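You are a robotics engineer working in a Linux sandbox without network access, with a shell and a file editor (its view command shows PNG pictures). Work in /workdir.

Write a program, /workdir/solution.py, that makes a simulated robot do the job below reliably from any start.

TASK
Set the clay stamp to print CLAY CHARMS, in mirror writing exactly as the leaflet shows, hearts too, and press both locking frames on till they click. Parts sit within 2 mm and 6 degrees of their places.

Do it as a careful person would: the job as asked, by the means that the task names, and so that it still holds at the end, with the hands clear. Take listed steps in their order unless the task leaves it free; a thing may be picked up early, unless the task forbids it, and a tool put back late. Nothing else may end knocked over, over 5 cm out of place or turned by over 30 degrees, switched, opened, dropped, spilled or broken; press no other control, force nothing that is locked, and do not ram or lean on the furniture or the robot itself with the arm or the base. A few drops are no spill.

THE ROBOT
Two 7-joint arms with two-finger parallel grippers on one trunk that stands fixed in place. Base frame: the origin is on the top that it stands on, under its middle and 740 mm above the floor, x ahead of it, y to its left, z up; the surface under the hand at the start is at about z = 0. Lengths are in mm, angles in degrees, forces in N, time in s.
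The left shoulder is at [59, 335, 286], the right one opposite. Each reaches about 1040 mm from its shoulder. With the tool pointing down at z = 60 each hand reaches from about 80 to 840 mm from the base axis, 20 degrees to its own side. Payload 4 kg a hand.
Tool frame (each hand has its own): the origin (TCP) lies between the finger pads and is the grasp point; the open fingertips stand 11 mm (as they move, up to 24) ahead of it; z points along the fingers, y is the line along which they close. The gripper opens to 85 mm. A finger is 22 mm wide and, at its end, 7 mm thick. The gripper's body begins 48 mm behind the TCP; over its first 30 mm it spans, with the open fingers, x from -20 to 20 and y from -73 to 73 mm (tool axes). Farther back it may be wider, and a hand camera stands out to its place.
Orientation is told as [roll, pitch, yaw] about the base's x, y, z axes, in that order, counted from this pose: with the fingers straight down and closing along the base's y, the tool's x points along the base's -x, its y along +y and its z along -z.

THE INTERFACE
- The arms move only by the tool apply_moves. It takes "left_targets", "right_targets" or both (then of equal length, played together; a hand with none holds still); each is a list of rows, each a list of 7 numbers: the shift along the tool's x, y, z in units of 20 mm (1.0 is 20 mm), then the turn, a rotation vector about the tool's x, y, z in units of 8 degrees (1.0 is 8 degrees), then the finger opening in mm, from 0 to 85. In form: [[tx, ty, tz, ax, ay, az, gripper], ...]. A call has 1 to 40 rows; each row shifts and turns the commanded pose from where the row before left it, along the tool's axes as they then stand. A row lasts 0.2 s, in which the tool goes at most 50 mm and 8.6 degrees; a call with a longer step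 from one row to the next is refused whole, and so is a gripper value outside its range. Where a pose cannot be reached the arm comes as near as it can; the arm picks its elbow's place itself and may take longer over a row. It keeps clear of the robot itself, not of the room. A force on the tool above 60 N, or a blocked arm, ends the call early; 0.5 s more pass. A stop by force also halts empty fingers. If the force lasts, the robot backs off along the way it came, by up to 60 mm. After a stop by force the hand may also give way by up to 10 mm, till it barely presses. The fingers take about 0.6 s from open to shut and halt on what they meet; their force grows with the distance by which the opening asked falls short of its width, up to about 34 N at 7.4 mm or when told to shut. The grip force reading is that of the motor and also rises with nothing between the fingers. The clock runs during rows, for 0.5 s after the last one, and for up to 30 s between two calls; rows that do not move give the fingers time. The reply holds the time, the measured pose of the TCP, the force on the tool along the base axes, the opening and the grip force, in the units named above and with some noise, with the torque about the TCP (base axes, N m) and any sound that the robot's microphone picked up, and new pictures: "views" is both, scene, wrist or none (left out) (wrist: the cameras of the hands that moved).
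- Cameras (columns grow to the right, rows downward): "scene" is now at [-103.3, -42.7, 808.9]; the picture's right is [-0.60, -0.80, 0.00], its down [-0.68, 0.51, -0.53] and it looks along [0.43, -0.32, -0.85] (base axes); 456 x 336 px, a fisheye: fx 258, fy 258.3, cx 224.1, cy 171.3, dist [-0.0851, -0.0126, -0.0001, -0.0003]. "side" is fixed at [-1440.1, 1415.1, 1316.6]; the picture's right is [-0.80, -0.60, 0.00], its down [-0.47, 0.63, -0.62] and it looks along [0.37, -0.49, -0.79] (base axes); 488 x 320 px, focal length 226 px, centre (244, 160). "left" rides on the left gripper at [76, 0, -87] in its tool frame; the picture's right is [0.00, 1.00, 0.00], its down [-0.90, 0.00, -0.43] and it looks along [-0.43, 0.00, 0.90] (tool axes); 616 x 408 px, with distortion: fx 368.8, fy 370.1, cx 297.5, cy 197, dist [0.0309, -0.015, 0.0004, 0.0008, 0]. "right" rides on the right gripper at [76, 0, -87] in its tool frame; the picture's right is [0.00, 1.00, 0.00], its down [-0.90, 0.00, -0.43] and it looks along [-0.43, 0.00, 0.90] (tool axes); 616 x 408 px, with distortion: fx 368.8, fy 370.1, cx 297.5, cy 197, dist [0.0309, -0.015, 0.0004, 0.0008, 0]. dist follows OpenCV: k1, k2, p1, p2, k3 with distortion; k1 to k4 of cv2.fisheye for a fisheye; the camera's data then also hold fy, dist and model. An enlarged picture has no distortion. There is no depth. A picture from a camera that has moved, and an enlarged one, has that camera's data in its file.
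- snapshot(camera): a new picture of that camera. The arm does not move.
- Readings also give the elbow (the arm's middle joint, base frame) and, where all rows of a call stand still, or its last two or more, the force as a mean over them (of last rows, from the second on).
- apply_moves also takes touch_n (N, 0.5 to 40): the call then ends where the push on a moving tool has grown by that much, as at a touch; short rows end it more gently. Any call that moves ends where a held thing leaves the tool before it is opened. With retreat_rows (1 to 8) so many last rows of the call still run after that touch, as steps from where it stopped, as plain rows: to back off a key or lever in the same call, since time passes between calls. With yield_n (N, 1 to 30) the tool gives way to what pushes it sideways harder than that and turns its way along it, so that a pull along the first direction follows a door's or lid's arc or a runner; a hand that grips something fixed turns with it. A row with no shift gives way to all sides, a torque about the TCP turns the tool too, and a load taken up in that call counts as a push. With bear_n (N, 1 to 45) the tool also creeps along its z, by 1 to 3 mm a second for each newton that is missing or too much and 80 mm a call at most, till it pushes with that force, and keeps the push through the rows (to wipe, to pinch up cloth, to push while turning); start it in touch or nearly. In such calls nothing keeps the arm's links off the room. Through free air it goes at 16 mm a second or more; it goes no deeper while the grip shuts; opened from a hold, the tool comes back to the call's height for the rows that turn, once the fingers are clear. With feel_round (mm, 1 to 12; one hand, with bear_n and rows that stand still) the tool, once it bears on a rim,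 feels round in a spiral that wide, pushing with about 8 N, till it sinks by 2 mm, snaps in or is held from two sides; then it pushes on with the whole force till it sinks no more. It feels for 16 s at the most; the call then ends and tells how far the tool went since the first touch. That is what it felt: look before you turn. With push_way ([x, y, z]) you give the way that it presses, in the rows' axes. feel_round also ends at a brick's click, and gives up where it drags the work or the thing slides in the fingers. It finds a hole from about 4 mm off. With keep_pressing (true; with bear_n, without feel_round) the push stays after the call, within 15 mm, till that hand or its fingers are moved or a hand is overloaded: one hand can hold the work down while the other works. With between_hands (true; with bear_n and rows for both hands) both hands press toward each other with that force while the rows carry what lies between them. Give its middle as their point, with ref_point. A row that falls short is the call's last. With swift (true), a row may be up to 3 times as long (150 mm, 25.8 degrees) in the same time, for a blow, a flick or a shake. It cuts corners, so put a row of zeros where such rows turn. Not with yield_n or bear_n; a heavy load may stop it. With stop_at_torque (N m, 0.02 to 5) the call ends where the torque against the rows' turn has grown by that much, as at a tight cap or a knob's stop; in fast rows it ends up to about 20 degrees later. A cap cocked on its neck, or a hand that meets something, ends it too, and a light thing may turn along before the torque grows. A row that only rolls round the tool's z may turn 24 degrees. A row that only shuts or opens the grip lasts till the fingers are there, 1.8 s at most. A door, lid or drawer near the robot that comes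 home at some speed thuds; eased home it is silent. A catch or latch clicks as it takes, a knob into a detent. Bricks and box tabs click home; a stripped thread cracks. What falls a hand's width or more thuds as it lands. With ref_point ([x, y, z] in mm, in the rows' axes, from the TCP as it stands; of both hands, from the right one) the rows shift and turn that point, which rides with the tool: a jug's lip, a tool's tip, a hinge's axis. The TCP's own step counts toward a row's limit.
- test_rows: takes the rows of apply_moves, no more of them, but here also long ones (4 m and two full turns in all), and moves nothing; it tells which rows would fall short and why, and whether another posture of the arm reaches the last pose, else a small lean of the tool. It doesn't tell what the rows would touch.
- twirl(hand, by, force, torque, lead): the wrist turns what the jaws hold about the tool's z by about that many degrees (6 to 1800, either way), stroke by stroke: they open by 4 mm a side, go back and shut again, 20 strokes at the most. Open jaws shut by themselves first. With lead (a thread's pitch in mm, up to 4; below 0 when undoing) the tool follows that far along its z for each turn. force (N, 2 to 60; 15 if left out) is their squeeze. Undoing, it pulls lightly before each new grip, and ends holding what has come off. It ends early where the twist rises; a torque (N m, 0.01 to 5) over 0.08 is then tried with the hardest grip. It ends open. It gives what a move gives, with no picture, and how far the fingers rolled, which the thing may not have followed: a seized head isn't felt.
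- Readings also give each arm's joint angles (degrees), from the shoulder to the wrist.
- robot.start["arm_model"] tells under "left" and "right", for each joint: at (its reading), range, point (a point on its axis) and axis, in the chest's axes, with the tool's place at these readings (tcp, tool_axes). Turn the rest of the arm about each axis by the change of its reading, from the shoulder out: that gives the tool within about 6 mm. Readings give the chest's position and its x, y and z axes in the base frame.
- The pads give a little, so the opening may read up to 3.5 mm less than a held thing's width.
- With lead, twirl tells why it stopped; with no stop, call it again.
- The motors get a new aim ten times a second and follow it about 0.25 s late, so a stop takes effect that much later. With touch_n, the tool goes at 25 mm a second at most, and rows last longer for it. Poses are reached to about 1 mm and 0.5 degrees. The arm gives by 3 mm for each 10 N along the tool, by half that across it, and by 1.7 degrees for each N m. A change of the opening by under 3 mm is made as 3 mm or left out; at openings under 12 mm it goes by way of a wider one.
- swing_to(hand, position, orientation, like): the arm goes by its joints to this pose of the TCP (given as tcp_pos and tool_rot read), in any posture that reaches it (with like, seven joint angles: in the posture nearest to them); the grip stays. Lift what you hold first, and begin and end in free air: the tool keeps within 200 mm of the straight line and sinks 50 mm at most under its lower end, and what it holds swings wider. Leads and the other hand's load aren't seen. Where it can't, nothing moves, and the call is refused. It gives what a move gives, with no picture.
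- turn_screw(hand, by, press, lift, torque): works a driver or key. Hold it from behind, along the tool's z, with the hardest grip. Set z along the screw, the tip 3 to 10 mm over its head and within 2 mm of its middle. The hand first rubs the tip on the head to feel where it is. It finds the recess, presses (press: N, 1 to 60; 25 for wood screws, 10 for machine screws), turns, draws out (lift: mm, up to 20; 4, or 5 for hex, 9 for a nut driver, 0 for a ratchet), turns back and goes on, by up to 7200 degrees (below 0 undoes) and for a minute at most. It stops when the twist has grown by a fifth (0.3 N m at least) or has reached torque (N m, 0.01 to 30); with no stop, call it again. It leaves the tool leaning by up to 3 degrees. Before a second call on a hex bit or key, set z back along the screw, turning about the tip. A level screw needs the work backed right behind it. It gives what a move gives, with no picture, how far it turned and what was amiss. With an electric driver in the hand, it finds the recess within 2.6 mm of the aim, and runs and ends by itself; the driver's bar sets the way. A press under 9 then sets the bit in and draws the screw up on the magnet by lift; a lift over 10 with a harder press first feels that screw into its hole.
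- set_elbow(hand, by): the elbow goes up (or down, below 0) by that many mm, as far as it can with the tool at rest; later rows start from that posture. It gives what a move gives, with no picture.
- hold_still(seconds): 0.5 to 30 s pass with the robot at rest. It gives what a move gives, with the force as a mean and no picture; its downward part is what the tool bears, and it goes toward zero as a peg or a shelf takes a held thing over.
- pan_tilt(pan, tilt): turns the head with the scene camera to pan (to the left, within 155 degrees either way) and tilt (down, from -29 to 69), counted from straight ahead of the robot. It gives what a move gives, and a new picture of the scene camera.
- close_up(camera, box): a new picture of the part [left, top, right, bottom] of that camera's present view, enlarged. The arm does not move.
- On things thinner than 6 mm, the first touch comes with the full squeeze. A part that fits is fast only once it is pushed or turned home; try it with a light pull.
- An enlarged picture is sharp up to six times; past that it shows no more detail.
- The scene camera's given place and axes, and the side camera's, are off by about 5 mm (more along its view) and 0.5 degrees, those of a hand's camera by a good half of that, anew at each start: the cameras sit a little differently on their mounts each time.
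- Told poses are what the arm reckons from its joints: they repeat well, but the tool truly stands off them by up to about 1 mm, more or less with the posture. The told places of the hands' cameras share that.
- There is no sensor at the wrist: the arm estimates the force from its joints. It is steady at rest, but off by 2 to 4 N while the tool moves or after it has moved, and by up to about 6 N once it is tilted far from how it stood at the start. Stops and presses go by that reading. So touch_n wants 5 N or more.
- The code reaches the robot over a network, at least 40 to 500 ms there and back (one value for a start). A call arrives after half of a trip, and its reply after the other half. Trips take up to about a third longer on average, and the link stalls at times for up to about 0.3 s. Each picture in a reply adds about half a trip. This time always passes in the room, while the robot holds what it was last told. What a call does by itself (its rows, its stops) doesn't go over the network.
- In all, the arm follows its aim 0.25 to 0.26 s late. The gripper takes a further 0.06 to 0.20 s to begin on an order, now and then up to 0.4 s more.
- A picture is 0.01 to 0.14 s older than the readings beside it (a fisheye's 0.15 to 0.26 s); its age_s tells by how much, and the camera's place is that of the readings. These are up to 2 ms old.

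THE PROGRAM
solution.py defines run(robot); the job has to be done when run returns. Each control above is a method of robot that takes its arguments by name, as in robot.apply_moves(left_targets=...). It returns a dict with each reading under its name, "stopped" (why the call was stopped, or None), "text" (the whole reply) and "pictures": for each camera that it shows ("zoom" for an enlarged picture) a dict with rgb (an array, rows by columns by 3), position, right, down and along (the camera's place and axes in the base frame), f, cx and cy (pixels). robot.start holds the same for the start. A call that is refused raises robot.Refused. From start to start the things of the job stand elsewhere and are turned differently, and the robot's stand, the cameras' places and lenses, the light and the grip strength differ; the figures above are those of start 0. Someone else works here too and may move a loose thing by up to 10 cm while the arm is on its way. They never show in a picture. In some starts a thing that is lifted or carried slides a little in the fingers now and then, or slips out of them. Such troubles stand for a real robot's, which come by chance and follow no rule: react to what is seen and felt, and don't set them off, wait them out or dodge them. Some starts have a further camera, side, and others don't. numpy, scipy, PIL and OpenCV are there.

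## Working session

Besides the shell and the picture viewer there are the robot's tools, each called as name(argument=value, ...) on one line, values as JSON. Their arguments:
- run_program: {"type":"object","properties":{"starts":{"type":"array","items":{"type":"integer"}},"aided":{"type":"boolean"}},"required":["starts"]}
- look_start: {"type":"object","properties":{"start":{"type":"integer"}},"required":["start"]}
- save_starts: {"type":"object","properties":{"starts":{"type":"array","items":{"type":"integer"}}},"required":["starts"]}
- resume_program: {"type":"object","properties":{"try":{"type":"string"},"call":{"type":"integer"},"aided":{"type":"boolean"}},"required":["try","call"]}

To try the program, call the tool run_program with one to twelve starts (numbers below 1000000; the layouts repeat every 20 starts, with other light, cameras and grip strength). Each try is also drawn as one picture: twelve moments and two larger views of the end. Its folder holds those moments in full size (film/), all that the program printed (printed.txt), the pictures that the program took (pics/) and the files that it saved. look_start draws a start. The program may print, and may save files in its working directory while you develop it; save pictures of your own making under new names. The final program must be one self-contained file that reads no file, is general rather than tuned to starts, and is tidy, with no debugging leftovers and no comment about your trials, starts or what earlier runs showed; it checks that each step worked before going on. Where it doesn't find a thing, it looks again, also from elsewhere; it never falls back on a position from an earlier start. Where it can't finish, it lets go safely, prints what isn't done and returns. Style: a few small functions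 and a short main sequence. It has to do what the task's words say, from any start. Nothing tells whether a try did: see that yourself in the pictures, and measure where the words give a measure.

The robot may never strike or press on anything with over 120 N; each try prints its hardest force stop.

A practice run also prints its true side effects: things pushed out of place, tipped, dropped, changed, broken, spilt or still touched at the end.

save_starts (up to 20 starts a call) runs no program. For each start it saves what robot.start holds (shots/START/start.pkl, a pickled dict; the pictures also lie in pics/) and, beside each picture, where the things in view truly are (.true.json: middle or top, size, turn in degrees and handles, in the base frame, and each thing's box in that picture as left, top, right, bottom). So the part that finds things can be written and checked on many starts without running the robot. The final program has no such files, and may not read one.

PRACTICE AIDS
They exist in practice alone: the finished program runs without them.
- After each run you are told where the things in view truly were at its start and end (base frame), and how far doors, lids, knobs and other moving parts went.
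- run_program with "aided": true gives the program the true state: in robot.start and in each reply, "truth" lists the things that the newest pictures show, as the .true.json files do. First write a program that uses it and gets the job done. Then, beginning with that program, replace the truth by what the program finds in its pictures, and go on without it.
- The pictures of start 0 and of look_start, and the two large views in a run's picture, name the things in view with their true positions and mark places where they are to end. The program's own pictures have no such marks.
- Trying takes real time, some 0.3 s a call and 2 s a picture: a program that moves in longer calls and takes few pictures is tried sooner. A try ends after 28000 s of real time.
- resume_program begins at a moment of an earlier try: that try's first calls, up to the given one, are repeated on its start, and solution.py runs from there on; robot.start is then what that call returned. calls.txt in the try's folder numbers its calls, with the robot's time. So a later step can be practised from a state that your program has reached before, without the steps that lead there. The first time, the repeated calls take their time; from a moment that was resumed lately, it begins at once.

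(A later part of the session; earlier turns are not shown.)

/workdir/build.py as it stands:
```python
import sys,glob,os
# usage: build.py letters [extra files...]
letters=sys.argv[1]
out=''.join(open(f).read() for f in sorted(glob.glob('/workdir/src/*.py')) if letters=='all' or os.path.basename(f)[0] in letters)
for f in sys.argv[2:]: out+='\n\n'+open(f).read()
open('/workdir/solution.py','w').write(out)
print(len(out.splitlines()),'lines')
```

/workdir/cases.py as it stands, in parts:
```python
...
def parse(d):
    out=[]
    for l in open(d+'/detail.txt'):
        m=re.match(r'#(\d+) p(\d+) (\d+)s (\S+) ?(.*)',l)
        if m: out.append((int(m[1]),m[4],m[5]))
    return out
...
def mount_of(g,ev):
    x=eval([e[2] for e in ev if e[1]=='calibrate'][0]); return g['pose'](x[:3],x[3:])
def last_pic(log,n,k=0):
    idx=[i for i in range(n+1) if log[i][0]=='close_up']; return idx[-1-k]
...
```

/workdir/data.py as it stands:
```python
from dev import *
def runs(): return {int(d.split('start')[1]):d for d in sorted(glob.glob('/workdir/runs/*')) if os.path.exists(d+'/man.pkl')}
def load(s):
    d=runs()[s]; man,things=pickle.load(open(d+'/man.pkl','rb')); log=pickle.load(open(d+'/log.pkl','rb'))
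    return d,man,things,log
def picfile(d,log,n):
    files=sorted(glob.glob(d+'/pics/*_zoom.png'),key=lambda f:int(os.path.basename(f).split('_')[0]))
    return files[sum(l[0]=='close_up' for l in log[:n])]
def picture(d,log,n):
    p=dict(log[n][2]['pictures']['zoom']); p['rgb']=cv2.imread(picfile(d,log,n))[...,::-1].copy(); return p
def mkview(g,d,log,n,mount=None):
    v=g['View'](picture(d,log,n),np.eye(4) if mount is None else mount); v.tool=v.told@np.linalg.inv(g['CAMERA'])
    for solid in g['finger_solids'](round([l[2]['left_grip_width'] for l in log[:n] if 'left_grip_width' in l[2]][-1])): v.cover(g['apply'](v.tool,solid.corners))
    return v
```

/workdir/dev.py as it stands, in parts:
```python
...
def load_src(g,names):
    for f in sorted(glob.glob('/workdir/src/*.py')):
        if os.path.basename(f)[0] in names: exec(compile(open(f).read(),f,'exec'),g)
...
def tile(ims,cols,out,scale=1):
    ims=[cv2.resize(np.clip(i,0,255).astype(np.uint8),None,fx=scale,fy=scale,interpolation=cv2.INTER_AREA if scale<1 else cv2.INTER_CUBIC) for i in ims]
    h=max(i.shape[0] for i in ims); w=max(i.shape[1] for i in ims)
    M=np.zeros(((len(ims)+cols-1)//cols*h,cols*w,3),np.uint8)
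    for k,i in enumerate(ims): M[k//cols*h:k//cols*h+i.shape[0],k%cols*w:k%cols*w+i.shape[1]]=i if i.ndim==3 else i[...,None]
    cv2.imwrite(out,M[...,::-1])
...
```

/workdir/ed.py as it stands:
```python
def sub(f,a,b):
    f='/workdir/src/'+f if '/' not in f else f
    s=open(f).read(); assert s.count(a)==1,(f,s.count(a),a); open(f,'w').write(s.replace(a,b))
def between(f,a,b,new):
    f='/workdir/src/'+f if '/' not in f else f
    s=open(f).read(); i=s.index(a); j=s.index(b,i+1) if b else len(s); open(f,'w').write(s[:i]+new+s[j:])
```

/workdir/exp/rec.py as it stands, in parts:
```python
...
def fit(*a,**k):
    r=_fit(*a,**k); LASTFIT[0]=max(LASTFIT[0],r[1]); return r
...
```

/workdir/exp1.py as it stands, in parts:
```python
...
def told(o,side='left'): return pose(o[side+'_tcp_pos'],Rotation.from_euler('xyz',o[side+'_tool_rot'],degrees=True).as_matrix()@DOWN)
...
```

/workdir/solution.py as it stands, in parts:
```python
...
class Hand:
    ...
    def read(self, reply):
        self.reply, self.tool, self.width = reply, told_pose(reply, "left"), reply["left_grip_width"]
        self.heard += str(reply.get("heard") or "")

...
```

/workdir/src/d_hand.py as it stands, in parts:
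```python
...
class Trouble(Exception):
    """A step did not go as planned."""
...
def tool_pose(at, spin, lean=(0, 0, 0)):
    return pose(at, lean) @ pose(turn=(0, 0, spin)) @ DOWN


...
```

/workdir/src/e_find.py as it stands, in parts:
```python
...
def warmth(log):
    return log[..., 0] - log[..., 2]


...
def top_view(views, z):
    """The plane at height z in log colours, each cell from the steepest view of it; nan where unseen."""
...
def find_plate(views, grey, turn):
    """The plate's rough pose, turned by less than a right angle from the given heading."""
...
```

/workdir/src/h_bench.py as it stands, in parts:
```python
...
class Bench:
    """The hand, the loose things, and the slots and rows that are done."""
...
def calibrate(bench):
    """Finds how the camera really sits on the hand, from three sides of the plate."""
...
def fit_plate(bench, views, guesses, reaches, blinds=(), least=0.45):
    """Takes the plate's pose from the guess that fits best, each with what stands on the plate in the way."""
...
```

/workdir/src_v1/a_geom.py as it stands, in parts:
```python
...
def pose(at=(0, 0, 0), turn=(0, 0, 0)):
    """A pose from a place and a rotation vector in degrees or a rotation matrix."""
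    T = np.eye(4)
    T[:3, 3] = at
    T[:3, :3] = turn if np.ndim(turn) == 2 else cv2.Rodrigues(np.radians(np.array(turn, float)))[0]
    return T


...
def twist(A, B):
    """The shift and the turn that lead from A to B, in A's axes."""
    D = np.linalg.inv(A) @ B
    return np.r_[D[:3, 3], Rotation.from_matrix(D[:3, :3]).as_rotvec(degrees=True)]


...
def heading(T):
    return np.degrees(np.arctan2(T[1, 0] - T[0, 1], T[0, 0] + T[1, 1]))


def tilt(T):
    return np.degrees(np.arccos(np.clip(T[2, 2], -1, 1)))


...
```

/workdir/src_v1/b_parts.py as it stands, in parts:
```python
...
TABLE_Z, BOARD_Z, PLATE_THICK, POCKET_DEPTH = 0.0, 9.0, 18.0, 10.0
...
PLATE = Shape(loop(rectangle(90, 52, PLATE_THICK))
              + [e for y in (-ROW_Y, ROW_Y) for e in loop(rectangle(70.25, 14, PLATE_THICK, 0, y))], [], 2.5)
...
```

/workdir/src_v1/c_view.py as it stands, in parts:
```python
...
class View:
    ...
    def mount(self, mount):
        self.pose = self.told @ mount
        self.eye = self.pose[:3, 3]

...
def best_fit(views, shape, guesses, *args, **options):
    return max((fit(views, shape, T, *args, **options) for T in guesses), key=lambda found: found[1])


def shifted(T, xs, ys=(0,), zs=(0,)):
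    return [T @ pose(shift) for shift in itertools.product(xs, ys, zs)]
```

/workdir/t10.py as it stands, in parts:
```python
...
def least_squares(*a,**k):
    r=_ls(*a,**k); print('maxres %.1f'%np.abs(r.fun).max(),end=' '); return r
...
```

View /workdir/o.png

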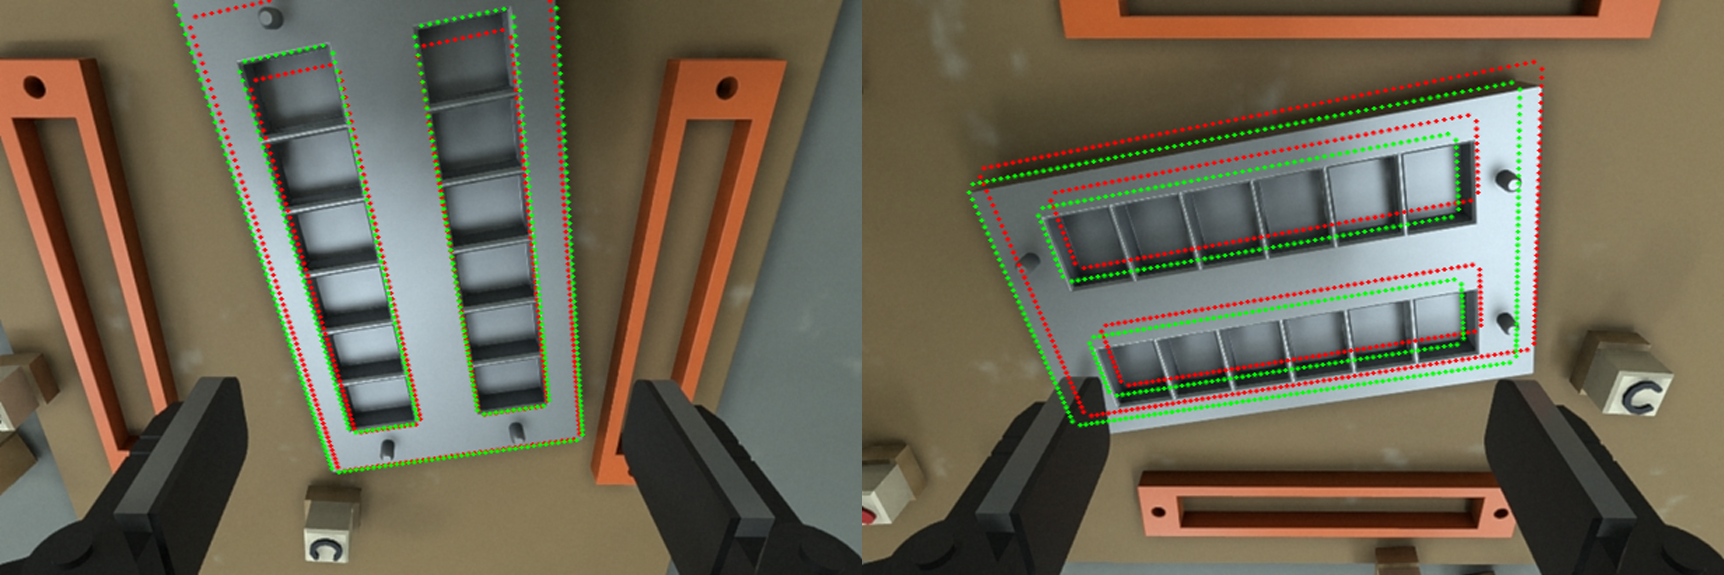

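```bash
cd /workdir && grep -h calibrate runs/0{17,20}_start*/detail.txt | grep -v TROUBLE; cat > t31.py <<'E'
from cases import *
load_src(globals(),'abcdefgh')
def brief(T): return '(%.1f %.1f %.1f h%.1f t%.1f)'%(*T[:3,3],heading(T),tilt(T))
rng=np.random.default_rng(int(sys.argv[1]))
def new(view,plate):
    T,_=best_fit([view],PLATE,shifted(plate,(-6,0,6),(-6,0,6),(-8,0,8)),(6,4,3,2,1.5),(50,50,20,0.3,0.3,3))
    return best_fit([view],PLATE,shifted(T,range(-8,9,2),(-3,0,3)),(2,1.5,1,1,.7,.7),(9,9,3,.3,1,3))
def old(view,plate):
    T,_=fit([view],PLATE,plate,(8,6,4,3,2),(50,50,3,0.3,0.3,3))
    return best_fit([view],PLATE,shifted(T,range(-8,9,2),(-3,0,3)),(2,1.5,1,1,.7,.7),(9,9,3,.3,1,3))
for d in sys.argv[2:]:
    log=pickle.load(open(d+'/log.pkl','rb')); ev=parse(d)
    try: mount=mount_of(globals(),ev)
    except: mount=pose((0,0,-6))
    idx=[i for i in range(len(log)) if log[i][0]=='close_up'][:7 if '34' not in d else 6]
    for trial in range(2):
        m=np.eye(4) if trial==0 else mount@pose(rng.choice([-1,1],3)*(4,4,9),rng.choice([-1,1],3)*0.6)
        views=[mkview(globals(),d,log,i,m) for i in idx]
        b=Bench.__new__(Bench); b.filled=set(); b.locked=set(); b.plate=pose(turn=(0,0,180))
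        grey=np.nanpercentile(warmth(top_view(views[:4],0)),30)
        rough=find_plate(views[:4],grey,180)
        try: fit_plate(b,views[:4],[*shifted(rough,(-5,0,5),(-5,0,5))],(4,3,2,2),least=.3)
        except Trouble as e: print('survey',e); b.plate=rough
        out=[]; t=time.time()
        for view in views[4:]:
            To,qo=old(view,b.plate); Tn,qn=new(view,b.plate)
            ref=(view.told@mount)@np.linalg.inv(view.pose)@Tn
            out.append('%.2f/%.2f %s'%(qo,qn,brief(ref)))
        print(d[-7:],trial,brief(b.plate),*out,'%.1fs'%(time.time()-t),flush=True)
E
export OMP_NUM_THREADS=1; (python t31.py 1 runs/020_start2* > a.txt &  python t31.py 2 runs/020_start3* runs/017_start{0,1,14,19,2} > b.txt; wait); cat a.txt b.txt
```

```text
#23 p7 44s calibrate [-3.61, -1.31, -2.1, 0.12, -0.06, 0.02]
#23 p7 40s calibrate [0.89, 2.22, -3.38, -0.26, -0.19, -0.11]
#21 p7 38s calibrate [-1.09, 0.19, -2.76, -0.02, -0.07, -0.02]
#28 p7 47s calibrate [1.14, 1.66, -1.0, -0.15, -0.11, -0.07]
#24 p7 50s calibrate [1.39, 2.11, -1.62, 0.01, -0.07, -0.06]
#24 p7 42s calibrate [-0.2, 0.91, -1.18, -0.06, -0.08, -0.04]
#21 p7 39s calibrate [0.21, 1.48, -1.01, -0.14, -0.07, -0.03]
#22 p7 37s calibrate [-0.08, 2.12, 2.56, -0.13, -0.06, -0.02]
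#23 p7 43s calibrate [-1.02, -1.98, -2.66, -0.29, -0.06, -0.01]
#24 p7 52s calibrate [0.64, 3.69, -4.05, -0.23, 0.07, 0.03]
#24 p7 42s calibrate [0.27, 1.26, -6.01, -0.0, -0.13, -0.07]
#22 p7 45s calibrate [1.02, -1.08, 0.46, -0.07, -0.03, -0.03]
#21 p7 37s calibrate [0.25, -1.33, -6.51, -0.11, 0.04, 0.01]
#24 p7 49s calibrate [1.68, 2.79, 0.44, -0.14, -0.09, -0.06]
#22 p7 42s calibrate [-1.66, -0.1, 1.07, -0.03, -0.24, -0.09]
#24 p7 46s calibrate [-1.58, -1.45, 2.57, -0.05, -0.18, -0.07]
#22 p7 41s calibrate [0.47, 0.43, 0.01, -0.09, -0.03, -0.02]
#23 p7 42s calibrate [2.1, 1.1, 4.83, -0.09, -0.02, -0.04]
start20 0 (476.6 -38.4 8.9 h-180.0 t0.0) 0.62/0.62 (471.2 -39.3 9.0 h180.0 t0.3) 0.59/0.59 (471.3 -39.4 8.8 h180.0 t0.4) 0.64/0.64 (471.3 -39.1 9.1 h180.0 t0.2) 5.3s
start20 1 (470.7 -30.8 8.9 h-179.6 t0.0) 0.58/0.59 (471.1 -39.3 9.0 h180.0 t0.6) 0.65/0.65 (471.6 -39.4 8.7 h-179.9 t0.7) 0.29/0.56 (452.7 -32.7 29.3 h-180.0 t0.8) 5.1s
start21 0 (473.7 -44.5 8.9 h-179.7 t0.0) 0.65/0.65 (470.3 -43.9 9.1 h-179.8 t0.2) 0.69/0.69 (470.3 -43.9 8.9 h-179.7 t0.3) 0.71/0.70 (470.3 -43.8 8.9 h-179.8 t0.1) 5.4s
start21 1 (462.7 -52.5 9.1 h-179.0 t0.0) 0.66/0.66 (470.3 -43.9 9.1 h-179.8 t0.3) 0.35/0.59 (470.4 -44.2 8.8 h-179.7 t0.6) 0.35/0.37 (470.6 -51.5 -17.5 h180.0 t0.7) 5.0s
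start23 0 (521.0 -39.0 9.0 h-179.9 t0.0) 0.61/0.61 (520.5 -39.1 9.0 h-179.8 t0.3) 0.59/0.59 (520.8 -39.1 8.9 h-179.7 t0.3) 0.69/0.69 (520.6 -38.8 9.1 h-179.8 t0.2) 4.6s
start23 1 (515.2 -39.7 9.0 h179.6 t0.0) 0.61/0.61 (520.5 -39.0 9.0 h-179.8 t0.8) 0.31/0.57 (520.1 -39.3 8.9 h-179.9 t1.1) 0.45/0.63 (496.5 -39.5 7.2 h179.9 t1.0) 5.5s
start25 0 (471.8 -35.7 9.0 h-178.7 t0.0) 0.74/0.74 (473.0 -36.3 9.0 h-178.8 t0.2) 0.75/0.74 (473.0 -36.3 8.9 h-178.8 t0.2) 0.81/0.81 (472.9 -36.3 9.2 h-178.8 t0.2) 5.5s
start25 1 (479.9 -35.9 9.0 h-179.2 t0.0) 0.74/0.74 (473.0 -36.3 9.0 h-178.8 t0.8) 0.43/0.71 (473.0 -36.2 8.8 h-178.8 t0.4) 0.54/0.80 (473.0 -36.4 9.0 h-178.8 t0.5) 4.9s
start26 0 (474.6 -38.5 9.1 h-180.0 t0.0) 0.73/0.73 (470.3 -38.9 9.0 h-179.7 t0.2) 0.78/0.78 (470.8 -39.0 9.1 h-179.7 t0.3) 0.76/0.76 (470.4 -38.6 8.9 h-179.6 t0.2) 5.6s
start26 1 (481.1 -39.2 9.0 h-179.1 t0.0) 0.70/0.74 (470.3 -39.0 9.0 h-179.7 t0.6) 0.74/0.74 (470.8 -38.9 9.0 h-179.7 t0.6) 0.61/0.81 (470.4 -38.5 8.9 h-179.6 t0.9) 5.2s
start27 0 (470.3 -44.1 9.1 h-180.0 t0.0) 0.72/0.72 (470.0 -40.5 8.8 h180.0 t0.3) 0.71/0.72 (470.3 -40.7 9.1 h-180.0 t0.5) 0.75/0.76 (470.1 -40.4 9.1 h180.0 t0.0) 5.1s
start27 1 (469.1 -32.3 9.0 h-180.0 t0.0) 0.66/0.65 (469.9 -40.6 8.9 h180.0 t0.6) 0.32/0.62 (470.6 -40.9 9.0 h-179.9 t1.1) 0.26/0.52 (450.9 -34.9 28.6 h-180.0 t0.7) 3.9s
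start28 0 (466.2 -29.8 9.2 h173.5 t0.0) 0.65/0.65 (467.2 -27.5 8.9 h173.5 t0.3) 0.69/0.69 (467.3 -27.9 9.1 h173.6 t0.3) 0.67/0.67 (467.4 -27.5 9.1 h173.6 t0.1) 3.2s
start28 1 (466.9 -26.7 9.0 h173.2 t0.0) 0.62/0.64 (468.0 -27.6 9.0 h173.5 t0.2) 0.62/0.64 (467.5 -28.2 9.0 h173.7 t0.7) 0.69/0.69 (467.4 -27.5 9.1 h173.6 t0.2) 4.3s
start29 0 (471.8 -41.1 9.0 h180.0 t0.0) 0.68/0.68 (470.7 -40.8 9.2 h180.0 t0.2) 0.68/0.69 (470.8 -40.7 8.9 h-179.9 t0.2) 0.71/0.72 (470.7 -40.7 8.9 h-179.9 t0.1) 4.8s
start29 1 (471.8 -33.6 9.0 h-179.9 t0.0) 0.67/0.67 (470.7 -40.8 9.2 h-180.0 t0.2) 0.29/0.66 (471.1 -40.9 8.9 h-179.9 t0.7) 0.38/0.38 (463.3 -34.0 -13.0 h-179.9 t0.3) 4.5s
start34 0 (489.1 -55.0 9.0 h-169.5 t0.0) 0.72/0.72 (497.1 -54.1 20.4 h-169.7 t0.1) 0.36/0.76 (490.7 -51.2 20.3 h-169.6 t0.6) 3.6s
start34 1 (493.1 -53.1 9.0 h-170.2 t0.0) 0.34/0.71 (497.0 -54.1 20.5 h-169.7 t0.2) 0.47/0.73 (490.9 -51.4 20.4 h-169.5 t1.0) 3.2s
start38 0 (546.6 -23.6 9.1 h174.3 t0.0) 0.68/0.68 (545.3 -26.0 9.1 h174.7 t0.2) 0.71/0.72 (545.8 -26.4 9.0 h174.7 t0.3) 0.71/0.71 (545.6 -25.8 8.9 h174.7 t0.0) 5.2s
start38 1 (551.9 -24.3 9.1 h174.5 t0.0) 0.71/0.71 (545.3 -26.0 9.1 h174.7 t0.7) 0.40/0.69 (545.7 -26.3 9.0 h174.7 t0.5) 0.48/0.65 (545.6 -25.8 9.0 h174.7 t0.5) 5.7s
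_start0 0 (468.1 -42.6 8.8 h179.9 t0.0) 0.77/0.74 (470.3 -39.2 8.8 h179.8 t0.1) 0.77/0.78 (470.4 -39.3 8.9 h179.8 t0.1) 0.76/0.76 (470.6 -39.3 9.2 h179.8 t0.1) 5.2s
_start0 1 (469.7 -45.9 8.9 h-179.5 t0.0) 0.74/0.76 (470.0 -39.2 8.8 h179.8 t0.3) 0.45/0.75 (470.3 -39.4 9.0 h179.8 t0.3) 0.39/0.54 (450.7 -45.9 29.0 h179.8 t0.2) 4.2s
_start1 0 (474.7 -43.0 9.0 h-179.8 t0.0) 0.62/0.62 (470.9 -43.2 9.0 h-179.9 t0.4) 0.65/0.65 (471.3 -43.3 8.7 h-179.8 t0.5) 0.73/0.73 (471.0 -42.9 9.2 h-179.9 t0.0) 5.1s
_start1 1 (468.6 -34.5 9.0 h-178.8 t0.0) 0.51/0.59 (471.9 -43.3 9.4 h-179.9 t0.6) 0.41/0.68 (471.4 -43.2 8.7 h-179.7 t0.8) 0.37/0.41 (462.4 -34.8 -16.5 h-179.8 t0.8) 5.0s
start14 0 (496.7 -50.5 9.0 h-169.4 t0.0) 0.72/0.72 (496.3 -48.8 8.9 h-169.7 t0.2) 0.73/0.72 (496.5 -48.9 8.9 h-169.7 t0.2) 0.83/0.83 (496.4 -48.7 9.1 h-169.7 t0.2) 4.9s
start14 1 (503.5 -55.9 9.0 h-169.4 t0.0) 0.72/0.71 (496.3 -48.7 8.8 h-169.7 t0.4) 0.52/0.67 (496.4 -48.8 8.8 h-169.7 t0.4) 0.19/0.44 (496.8 -53.3 29.4 h-169.6 t0.7) 5.1s
start19 0 (471.9 -36.2 8.9 h180.0 t0.0) 0.60/0.60 (470.6 -36.8 9.4 h-179.9 t0.2) 0.62/0.62 (470.2 -36.8 8.6 h-179.9 t0.3) 0.69/0.69 (470.5 -37.0 8.9 h-179.9 t0.1) 5.0s
start19 1 (468.2 -36.0 9.0 h178.6 t0.0) 0.62/0.62 (470.7 -36.8 9.3 h-179.9 t0.8) 0.60/0.60 (470.2 -36.7 8.5 h-179.9 t0.5) 0.65/0.65 (470.5 -37.1 8.9 h-179.9 t0.6) 4.8s
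_start2 0 (472.7 -41.7 8.9 h-179.9 t0.0) 0.72/0.71 (470.4 -40.1 8.7 h-179.7 t0.2) 0.77/0.77 (470.4 -39.7 9.0 h-179.6 t0.1) 0.79/0.79 (470.3 -40.2 9.2 h-179.6 t0.1) 3.9s
_start2 1 (472.4 -32.6 8.9 h-179.2 t0.0) 0.73/0.73 (469.8 -40.2 8.6 h-179.7 t0.8) 0.45/0.71 (470.6 -39.8 9.0 h-179.6 t0.7) 0.36/0.40 (470.5 -33.0 -13.2 h-179.5 t1.0) 3.1s
```

```bash
cd /workdir && python - <<'E'
from ed import *
between('h_bench.py','def calibrate(bench):','def fit_plate(','''def calibrate(bench):
    """Finds how the camera really sits on the hand, from three sides of the plate."""
    hand, seen, mount, plate = bench.hand, [], np.eye(4), bench.plate

    def poses(x):
        return pose(x[:3], x[3:6]), pose((*x[6:8], BOARD_Z), (0, 0, x[8]))

    def misses(x):
        sitting, lying = poses(x)
        return np.concatenate([twist(lying @ top, told @ sitting @ T @ top) / (0.3, 0.3, 0.3, 1.5, 0.4, 0.15)
                               for told, T in seen] + [x[:6] / (3, 3, 4, 0.3, 0.3, 0.3)])

    top = pose((0, 0, PLATE_THICK))
    for spin in (180, 90, 0):
        hand.hover(tool_pose((*bench.plate[:2, 3], 110), spin), 85)
        view = hand.look()
        view.mount(mount)
        T, _ = best_fit([view], PLATE, shifted(plate, (-6, 0, 6), (-6, 0, 6), (-8, 0, 8)), (6, 4, 3, 2, 1.5),
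                        (50, 50, 20, 0.3, 0.3, 3))
        T, quality = best_fit([view], PLATE, shifted(T, range(-8, 9, 2), (-3, 0, 3)), (2, 1.5, 1, 1, 0.7, 0.7),
                              (9, 9, 3, 0.3, 1, 3))
        seen.append((view.told, np.linalg.inv(view.pose) @ T))
        found = least_squares(misses, np.r_[np.zeros(6), plate[:2, 3], heading(plate)])
        if quality < 0.45 or np.abs(found.fun).max() > 6:
            raise Trouble("the views of the plate don't agree")
        mount, plate = poses(found.x)
    hand.mount, bench.plate, bench.calibrated = mount, plate, True


''')
E
cat > t31.py <<'E'
from cases import *
load_src(globals(),'abcdefgh')
def brief(T): return '(%.1f %.1f %.1f h%.1f t%.1f)'%(*T[:3,3],heading(T),tilt(T))
rng=np.random.default_rng(int(sys.argv[1]))
class H:
    def hover(s,*a): pass
    def look(s): return s.views.pop(0)
for d in sys.argv[2:]:
    log=pickle.load(open(d+'/log.pkl','rb')); ev=parse(d)
    try: mount=mount_of(globals(),ev)
    except: mount=None
    idx=[i for i in range(len(log)) if log[i][0]=='close_up'][:7 if '34' not in d else 6]
    for trial in range(3 if mount is not None else 1):
        e=pose(rng.choice([-1,1],3)*(5,5,11),rng.choice([-1,1],3)*0.5)
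        m=np.eye(4) if trial==0 else mount@np.linalg.inv(e)
        views=[mkview(globals(),d,log,i) for i in idx]
        for v in views: v.told=v.told@m; v.mount(np.eye(4))
        b=Bench.__new__(Bench); b.filled=set(); b.locked=set(); b.plate=pose(turn=(0,0,180)); b.hand=H(); b.hand.views=views[4:]+views[5:6]
        grey=np.nanpercentile(warmth(top_view(views[:4],0)),30)
        rough=find_plate(views[:4],grey,180); t=time.time()
        try:
            fit_plate(b,views[:4],[*shifted(rough,(-5,0,5),(-5,0,5))],(4,3,2,2),least=.3); p0=b.plate
            calibrate(b)
            print(d[-7:],trial,brief(p0),brief(b.plate),twist(np.eye(4) if mount is None else mount,m@b.hand.mount),'%.1fs'%(time.time()-t),flush=True)
        except Trouble as e: print(d[-7:],trial,e)
E
export OMP_NUM_THREADS=1; (python t31.py 1 runs/020_start2* > a.txt &  python t31.py 2 runs/020_start3* runs/017_start{0,1,14,19,2} > b.txt; wait); cat a.txt b.txt
```

```text
start20 0 (476.6 -38.4 8.9 h-180.0 t0.0) (471.2 -39.3 9.0 h180.0 t0.0) [ 0.08 -0.04 -0.01 -0.01 -0.02 -0.02] 3.9s
start20 1 (478.5 -30.8 9.0 h-179.9 t0.0) (471.3 -39.3 9.0 h179.4 t0.0) [ 0.99  0.35  0.01  0.1  -0.31  0.5 ] 4.0s
start20 2 (479.0 -40.3 9.0 h179.6 t0.0) (471.4 -39.4 9.0 h-179.8 t0.0) [ 2.43  0.47 -0.03  0.14 -0.62 -0.52] 4.0s
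start21 0 (473.7 -44.5 8.9 h-179.7 t0.0) (470.3 -43.9 9.0 h-179.8 t0.0) [ 0.03  0.01 -0.01  0.   -0.    0.  ] 4.3s
start21 1 (464.8 -41.6 9.0 h-179.7 t0.0) (470.2 -43.9 9.0 h180.0 t0.0) [-2.02 -0.48  0.04 -0.14  0.52  0.46] 4.0s
start21 2 (468.7 -53.2 9.0 h-179.3 t0.0) (470.3 -43.9 9.0 h179.9 t0.0) [-0.74  1.1  -0.01  0.33  0.18  0.43] 4.1s
start23 0 (521.0 -39.0 9.0 h-179.9 t0.0) (520.6 -39.0 9.0 h-179.8 t0.0) [ 0.03 -0.01  0.01 -0.   -0.01 -0.01] 4.3s
start23 1 (517.1 -46.1 9.0 h-178.9 t0.0) (520.7 -39.1 9.0 h-179.2 t0.0) [-0.84  0.7   0.36  0.24  0.31 -0.51] 4.1s
start23 2 (520.1 -37.1 9.0 h-179.8 t0.0) (520.7 -39.1 9.0 h-179.0 t0.0) [-1.03 -1.17  0.03 -0.35  0.35 -0.64] 4.4s
start25 0 (471.8 -35.7 9.0 h-178.7 t0.0) (473.0 -36.4 9.0 h-178.8 t0.0) [ 0.3  -0.02  0.02  0.   -0.07 -0.03] 4.1s
start25 1 (480.4 -42.6 9.0 h-178.3 t0.0) (473.0 -36.4 9.0 h-178.2 t0.0) [-0.87  0.26  0.02  0.09  0.28 -0.51] 4.2s
start25 2 (473.7 -36.6 8.9 h-177.9 t0.0) (473.0 -36.4 9.0 h-178.6 t0.0) [ 2.03 -1.33  0.07 -0.38 -0.53 -0.47] 4.6s
start26 0 (474.6 -38.5 9.1 h-180.0 t0.0) (470.5 -38.9 9.0 h-179.7 t0.0) [ 0.04 -0.02 -0.   -0.01 -0.01 -0.01] 4.1s
start26 1 (461.6 -40.3 9.0 h-179.4 t0.0) (470.6 -38.9 9.0 h-179.5 t0.0) [ 1.81 -0.78  0.45 -0.2  -0.45 -0.42] 4.4s
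start26 2 (474.8 -47.9 9.0 h-179.0 t0.0) (470.5 -38.9 9.0 h-179.1 t0.0) [-0.78  0.39 -0.02  0.13  0.26 -0.53] 4.3s
start27 0 (470.3 -44.1 9.1 h-180.0 t0.0) (470.1 -40.6 9.0 h180.0 t0.0) [ 0.04  0.02 -0.    0.   -0.01 -0.01] 4.0s
start27 1 (463.4 -49.2 9.1 h180.0 t0.0) (470.1 -40.6 9.0 h-179.4 t0.0) [-0.21 -0.5  -0.03 -0.17  0.11 -0.62] 4.1s
start27 2 the views of the plate don't agree
start28 0 (466.2 -29.8 9.2 h173.5 t0.0) (467.3 -27.7 9.0 h173.6 t0.0) [ 0.09  0.04 -0.01  0.01 -0.02 -0.01] 3.9s
start28 1 (470.8 -24.9 9.0 h173.5 t0.0) (467.3 -27.7 9.0 h173.4 t0.0) [-1.2  -1.27  0.03 -0.37  0.34  0.36] 3.8s
start28 2 (467.4 -18.8 9.0 h174.1 t0.0) (467.7 -27.6 9.0 h173.9 t0.0) [ 0.88  1.61  0.12  0.38 -0.28 -0.48] 3.7s
start29 0 (471.8 -41.1 9.0 h180.0 t0.0) (470.7 -40.8 9.0 h-179.9 t0.0) [ 0.02 -0.01 -0.    0.   -0.01 -0.01] 3.6s
start29 1 (463.9 -43.3 9.1 h-179.7 t0.0) (470.8 -40.8 9.0 h-179.7 t0.0) [ 1.63 -0.62  0.04 -0.19 -0.44 -0.42] 4.2s
start29 2 (480.3 -39.8 9.0 h-179.9 t0.0) (470.7 -40.8 9.0 h179.8 t0.0) [-1.43  0.36 -0.02  0.12  0.39  0.39] 4.0s
start34 0 (489.1 -55.0 9.0 h-169.5 t0.0) (495.3 -49.5 9.0 h-169.7 t0.0) [-3.54 -3.13  4.99  0.05 -0.3  -0.09] 4.2s
start38 0 (546.6 -23.6 9.1 h174.3 t0.0) (545.6 -26.1 9.0 h174.7 t0.0) [ 0.04  0.    0.01 -0.   -0.01 -0.  ] 4.2s
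start38 1 (548.0 -16.6 9.0 h174.1 t0.0) (545.5 -26.1 9.0 h174.1 t0.0) [ 1.09  0.95  0.03  0.28 -0.35  0.49] 4.2s
start38 2 (543.3 -33.1 9.0 h174.4 t0.0) (545.5 -26.1 9.0 h174.4 t0.0) [-0.65 -1.13  0.04 -0.35  0.17  0.43] 4.7s
_start0 0 (468.1 -42.6 8.8 h179.9 t0.0) (470.4 -39.3 9.0 h179.8 t0.0) [ 0.11 -0.11 -0.05 -0.01 -0.02 -0.01] 4.2s
_start0 1 (473.3 -40.7 9.1 h-179.2 t0.0) (470.3 -39.3 9.0 h-180.0 t0.0) [ 1.71 -1.2  -0.18 -0.31 -0.45 -0.42] 4.1s
_start0 2 the views of the plate don't agree
_start1 0 (474.7 -43.0 9.0 h-179.8 t0.0) (471.1 -43.2 9.0 h-179.8 t0.0) [ 0.17 -0.   -0.02  0.   -0.04 -0.02] 4.1s
_start1 1 (464.1 -42.1 9.0 h-179.3 t0.0) (471.1 -43.2 9.0 h180.0 t0.0) [-0.73 -0.82 -0.05 -0.25  0.2   0.29] 4.2s
_start1 2 (475.2 -39.7 9.0 h-179.2 t0.0) (471.0 -43.2 9.0 h179.9 t0.0) [-1.2   0.19 -0.    0.08  0.31  0.35] 4.0s
start14 0 (496.7 -50.5 9.0 h-169.4 t0.0) (496.4 -48.8 9.0 h-169.7 t0.0) [ 0.01  0.    0.   -0.    0.    0.  ] 4.1s
start14 1 (500.3 -59.0 9.0 h-170.1 t0.0) (496.4 -48.9 9.0 h-170.0 t0.0) [-0.29 -1.04 -0.05 -0.31  0.09  0.38] 4.3s
start14 2 (500.4 -46.7 9.1 h-169.5 t0.0) (496.4 -48.9 9.0 h-168.9 t0.0) [-1.11 -1.1  -0.03 -0.34  0.37 -0.62] 4.0s
start19 0 (471.9 -36.2 8.9 h180.0 t0.0) (470.5 -36.9 9.0 h-179.9 t0.0) [-0.01  0.02 -0.01  0.    0.    0.  ] 4.0s
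start19 1 (476.5 -44.7 9.0 h180.0 t0.0) (470.5 -36.9 9.0 h-179.3 t0.0) [-0.71  0.67  0.    0.2   0.24 -0.54] 4.2s
start19 2 (462.4 -35.7 9.0 h-179.3 t0.0) (470.5 -36.9 9.0 h179.9 t0.0) [-1.52 -0.46 -0.04 -0.15  0.4   0.4 ] 4.1s
_start2 0 (472.7 -41.7 8.9 h-179.9 t0.0) (470.4 -40.1 9.0 h-179.7 t0.0) [ 0.05 -0.16 -0.07 -0.02 -0.    0.  ] 4.2s
_start2 1 (461.7 -38.2 9.0 h-179.3 t0.0) (470.1 -40.2 9.0 h-178.9 t0.0) [-1.12 -1.15 -0.19 -0.27  0.4  -0.61] 4.2s
_start2 2 (464.3 -42.6 9.1 h-179.1 t0.0) (470.1 -40.2 9.0 h-179.4 t0.0) [ 1.89 -1.14 -0.25 -0.26 -0.49 -0.45] 3.8s
```

```bash
cd /workdir && for s in 21 26 29; do echo == $s; grep -B7 -A3 TROUBLE runs/020_start$s/detail.txt | cut -c1-330; done
```

```text
== 21
#43 p20 72s examine 1 ('E', '(690.2 -103.0 9.0 h171.1 t0.0)') q0.84
#44 p21 72s examine 1 ('*', '(691.9 3.1 9.0 h22.9 t0.0)') q0.81
#45 p22 72s examine 1 None q0.43
#46 p23 72s examine 1 None q0.44
#46 p23 72s survey plate (470.3 -43.9 9.0 h-179.8 t0.0) stamps None(288,122) T(249,-105) C(210,-149) *(143,51) S(278,-164) R(260,73) C(349,77) A(594,-94) M(589,-25) Y(737,-33) H(749,16) A(657,-45) E(690,-103) *(692,3) frames ['(469.0 65.7 8.9 h0.2 t0.5)', '(435.5 -178.8 8.6 h-15.3 t0.7)'] leaflet [ 644. -212.]
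#46 p23 72s plan_stamp (0, 0) * direct=True cost 0.3 open 31 lean 0 -> (529.2 -69.7 17.0 h-179.8 t0.0)
#50 p25 84s examine 2 None q0.88
#50 p25 84s TROUBLE in set_stamp a stamp is not where it was
#59 p29 96s fit_plate [ 2.   0.5  0.  -0. ] q0.86
#60 p30 96s examine 1 None q0.42
#61 p31 96s examine 1 None q0.42
== 26
#208 p58 386s fit_plate [-0.   0.6  0.   0. ] q0.82
#210 p59 389s measure_load [-0.2  0.8  0.3  0.  -0.4  0.5] q0.82
#210 p59 389s fit_plate [-0.2  0.  -0.1  0. ] q0.84
#212 p59 394s lower True off [-0.3 -0.3  0.3 -0.1  0.1  0.2] force [-1.7, 0.5, 3.1]
#216 p60 399s seated True q0.85
#216 p60 399s plan_stamp (1, 1) M direct=True cost 0.5 open 31 lean 0 -> (505.8 -12.8 17.0 h-179.6 t0.0)
#220 p62 405s examine 2 None q0.87
#220 p62 405s TROUBLE in set_stamp a stamp is not where it was
#230 p66 421s fit_plate [-1.   0.4  0.  -0.3] q0.70
#231 p67 421s examine 1 None q0.43
#232 p68 421s examine 1 None q0.43
== 29
#308 p84 546s    stopped: stopped in row 5 (left hand): it sank and bears again, or is held from two sides; the comm [-0.6, -0.6, 0.9]
#308 p84 546s press (8,) moved [-0.9  1.  -8.6] force [-0.6, -0.6, 0.9]
#308 p84 546s lower True off [-0.2 -0.5 -0.6  0.1  0.   0.3] force [-0.6, -0.6, 0.9]
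#312 p85 550s seated True q0.87
#312 p85 550s plan_stamp (1, 4) H direct=False cost 0.6 open 32 lean 20 -> (615.0 40.0 9.0 h-120.0 t0.0)
#317 p87 559s examine 2 ('H', '(797.1 24.1 9.0 h61.0 t0.0)') q0.86
#317 p87 559s plan_stamp (1, 4) H direct=False cost 0.4 open 32 lean 20 -> (615.0 40.0 9.0 h60.0 t0.0)
#321 p87 567s TROUBLE in take the grip missed
#332 p91 582s fit_plate [-0.4  0.2  0.1 -0.1] q0.81
#333 p92 582s examine 1 None q0.25
#334 p93 582s examine 1 None q0.42
```

View /workdir/runs/020_start29/film.png

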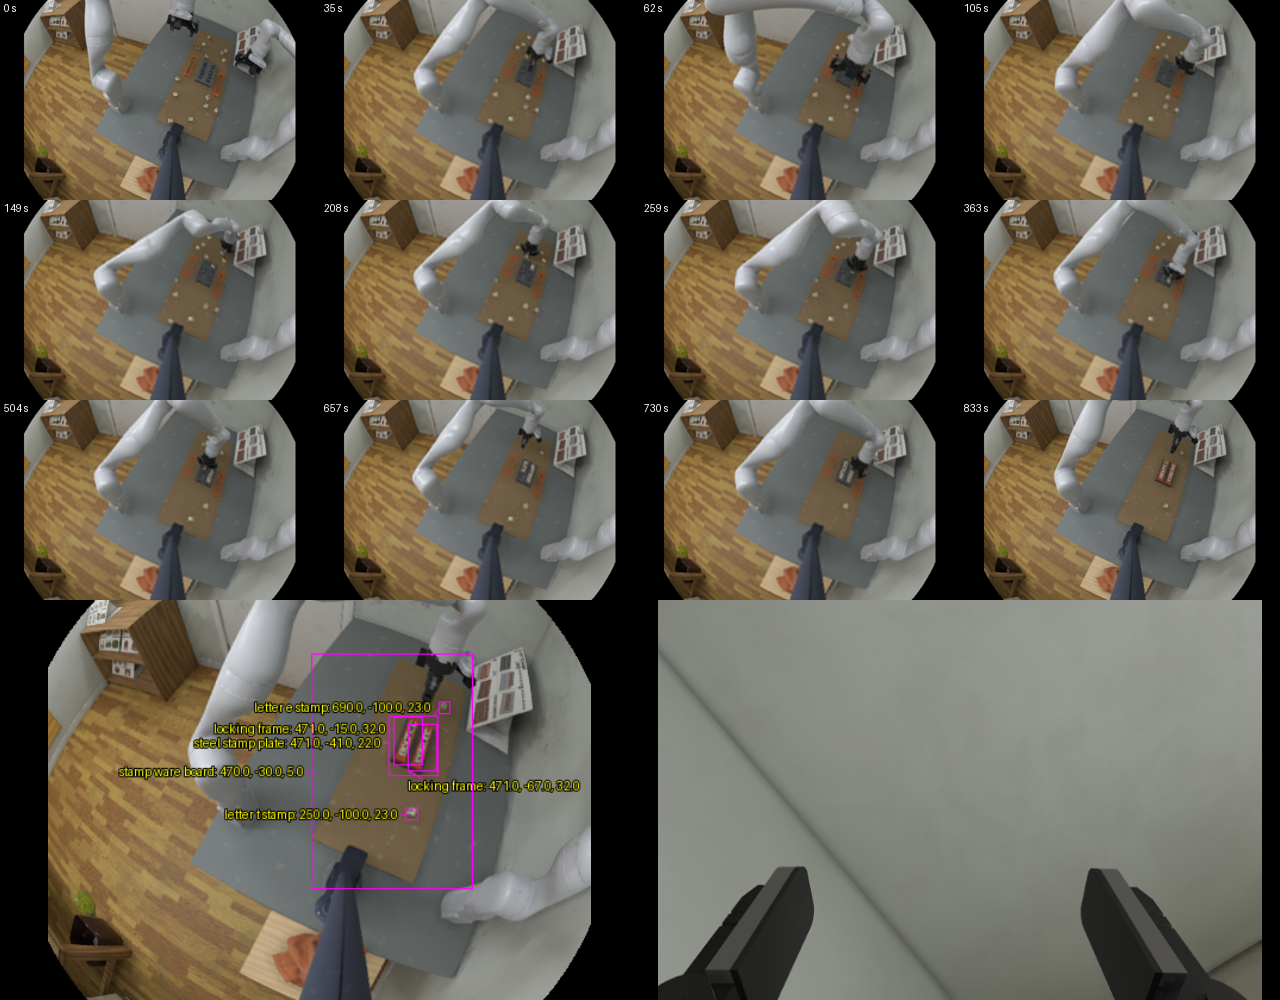

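```bash
cd /workdir && for s in 21 26 29; do echo == $s; grep "survey" runs/020_start$s/detail.txt | cut -c1-330; done; python - <<'E'
from cases import *
ims=[]
for s,n in ((21,50),(26,220)):
    d=f'runs/020_start{s}'; log=pickle.load(open(d+'/log.pkl','rb'))
    for k in (1,0): ims.append(picture(d,log,last_pic(log,n,k))['rgb'])
tile(ims,4,'o.png',0.6)
E
```

```text
== 21
#46 p23 72s survey plate (470.3 -43.9 9.0 h-179.8 t0.0) stamps None(288,122) T(249,-105) C(210,-149) *(143,51) S(278,-164) R(260,73) C(349,77) A(594,-94) M(589,-25) Y(737,-33) H(749,16) A(657,-45) E(690,-103) *(692,3) frames ['(469.0 65.7 8.9 h0.2 t0.5)', '(435.5 -178.8 8.6 h-15.3 t0.7)'] leaflet [ 644. -212.]
#69 p37 112s survey plate (468.3 -44.4 9.0 h-179.8 t0.0) stamps None(288,122) T(249,-105) C(210,-149) *(143,51) S(278,-164) R(260,73) C(349,77) A(594,-94) M(589,-25) Y(737,-33) H(749,16) A(657,-45) E(690,-103) *(679,62) frames ['(468.8 65.8 8.9 h0.4 t0.7)', '(434.5 -178.3 9.1 h-15.5 t1.0)'] leaflet [ 644. -212.]
== 26
#46 p23 88s survey plate (470.5 -38.9 9.0 h-179.7 t0.0) stamps L(202,-132) T(252,-99) R(172,-74) *(275,-50) C(350,55) C(316,-111) S(355,-132) A(595,-94) A(595,30) Y(807,-101) H(755,41) *(669,-0) E(691,-99) M(678,70) frames ['(470.0 70.7 8.7 h-0.1 t0.9)', '(471.1 -144.3 9.0 h0.2 t0.8)'] leaflet [ 584. -206.]
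#241 p74 442s survey plate (471.7 -39.5 9.0 h-179.9 t0.0) stamps T(252,-99) R(172,-74) C(316,-111) A(595,30) H(755,41) E(691,-99) M(651,-14) frames ['(466.8 70.4 9.2 h0.3 t2.1)', '(472.1 -145.0 9.1 h-1.0 t1.4)'] leaflet [ 584. -206.]
== 29
#51 p29 77s survey plate (470.7 -40.8 9.0 h-179.9 t0.0) stamps L(255,-169) C(145,-49) T(251,-101) C(239,80) S(93,44) *(304,-95) R(334,107) *(633,-129) A(589,-5) M(637,72) Y(731,-127) A(694,43) E(691,-101) H(797,24) frames ['(470.6 68.7 9.0 h-0.0 t0.4)', '(429.6 -139.5 8.6 h-0.3 t0.4)'] leaflet [ 646. -214.]
#342 p99 600s survey plate (471.3 -41.2 9.2 h179.9 t0.0) stamps C(145,-49) T(251,-101) E(691,-101) H(818,89) frames ['(470.9 68.6 8.9 h0.1 t0.6)', '(434.2 -139.5 8.9 h-0.3 t0.5)'] leaflet [ 646. -214.]
```

```bash
cd /workdir && python build.py all exp/rec.py && python -c "import ast;ast.parse(open('solution.py').read())" && wc -l solution.py
```

```text
1378 lines
1378 solution.py
```

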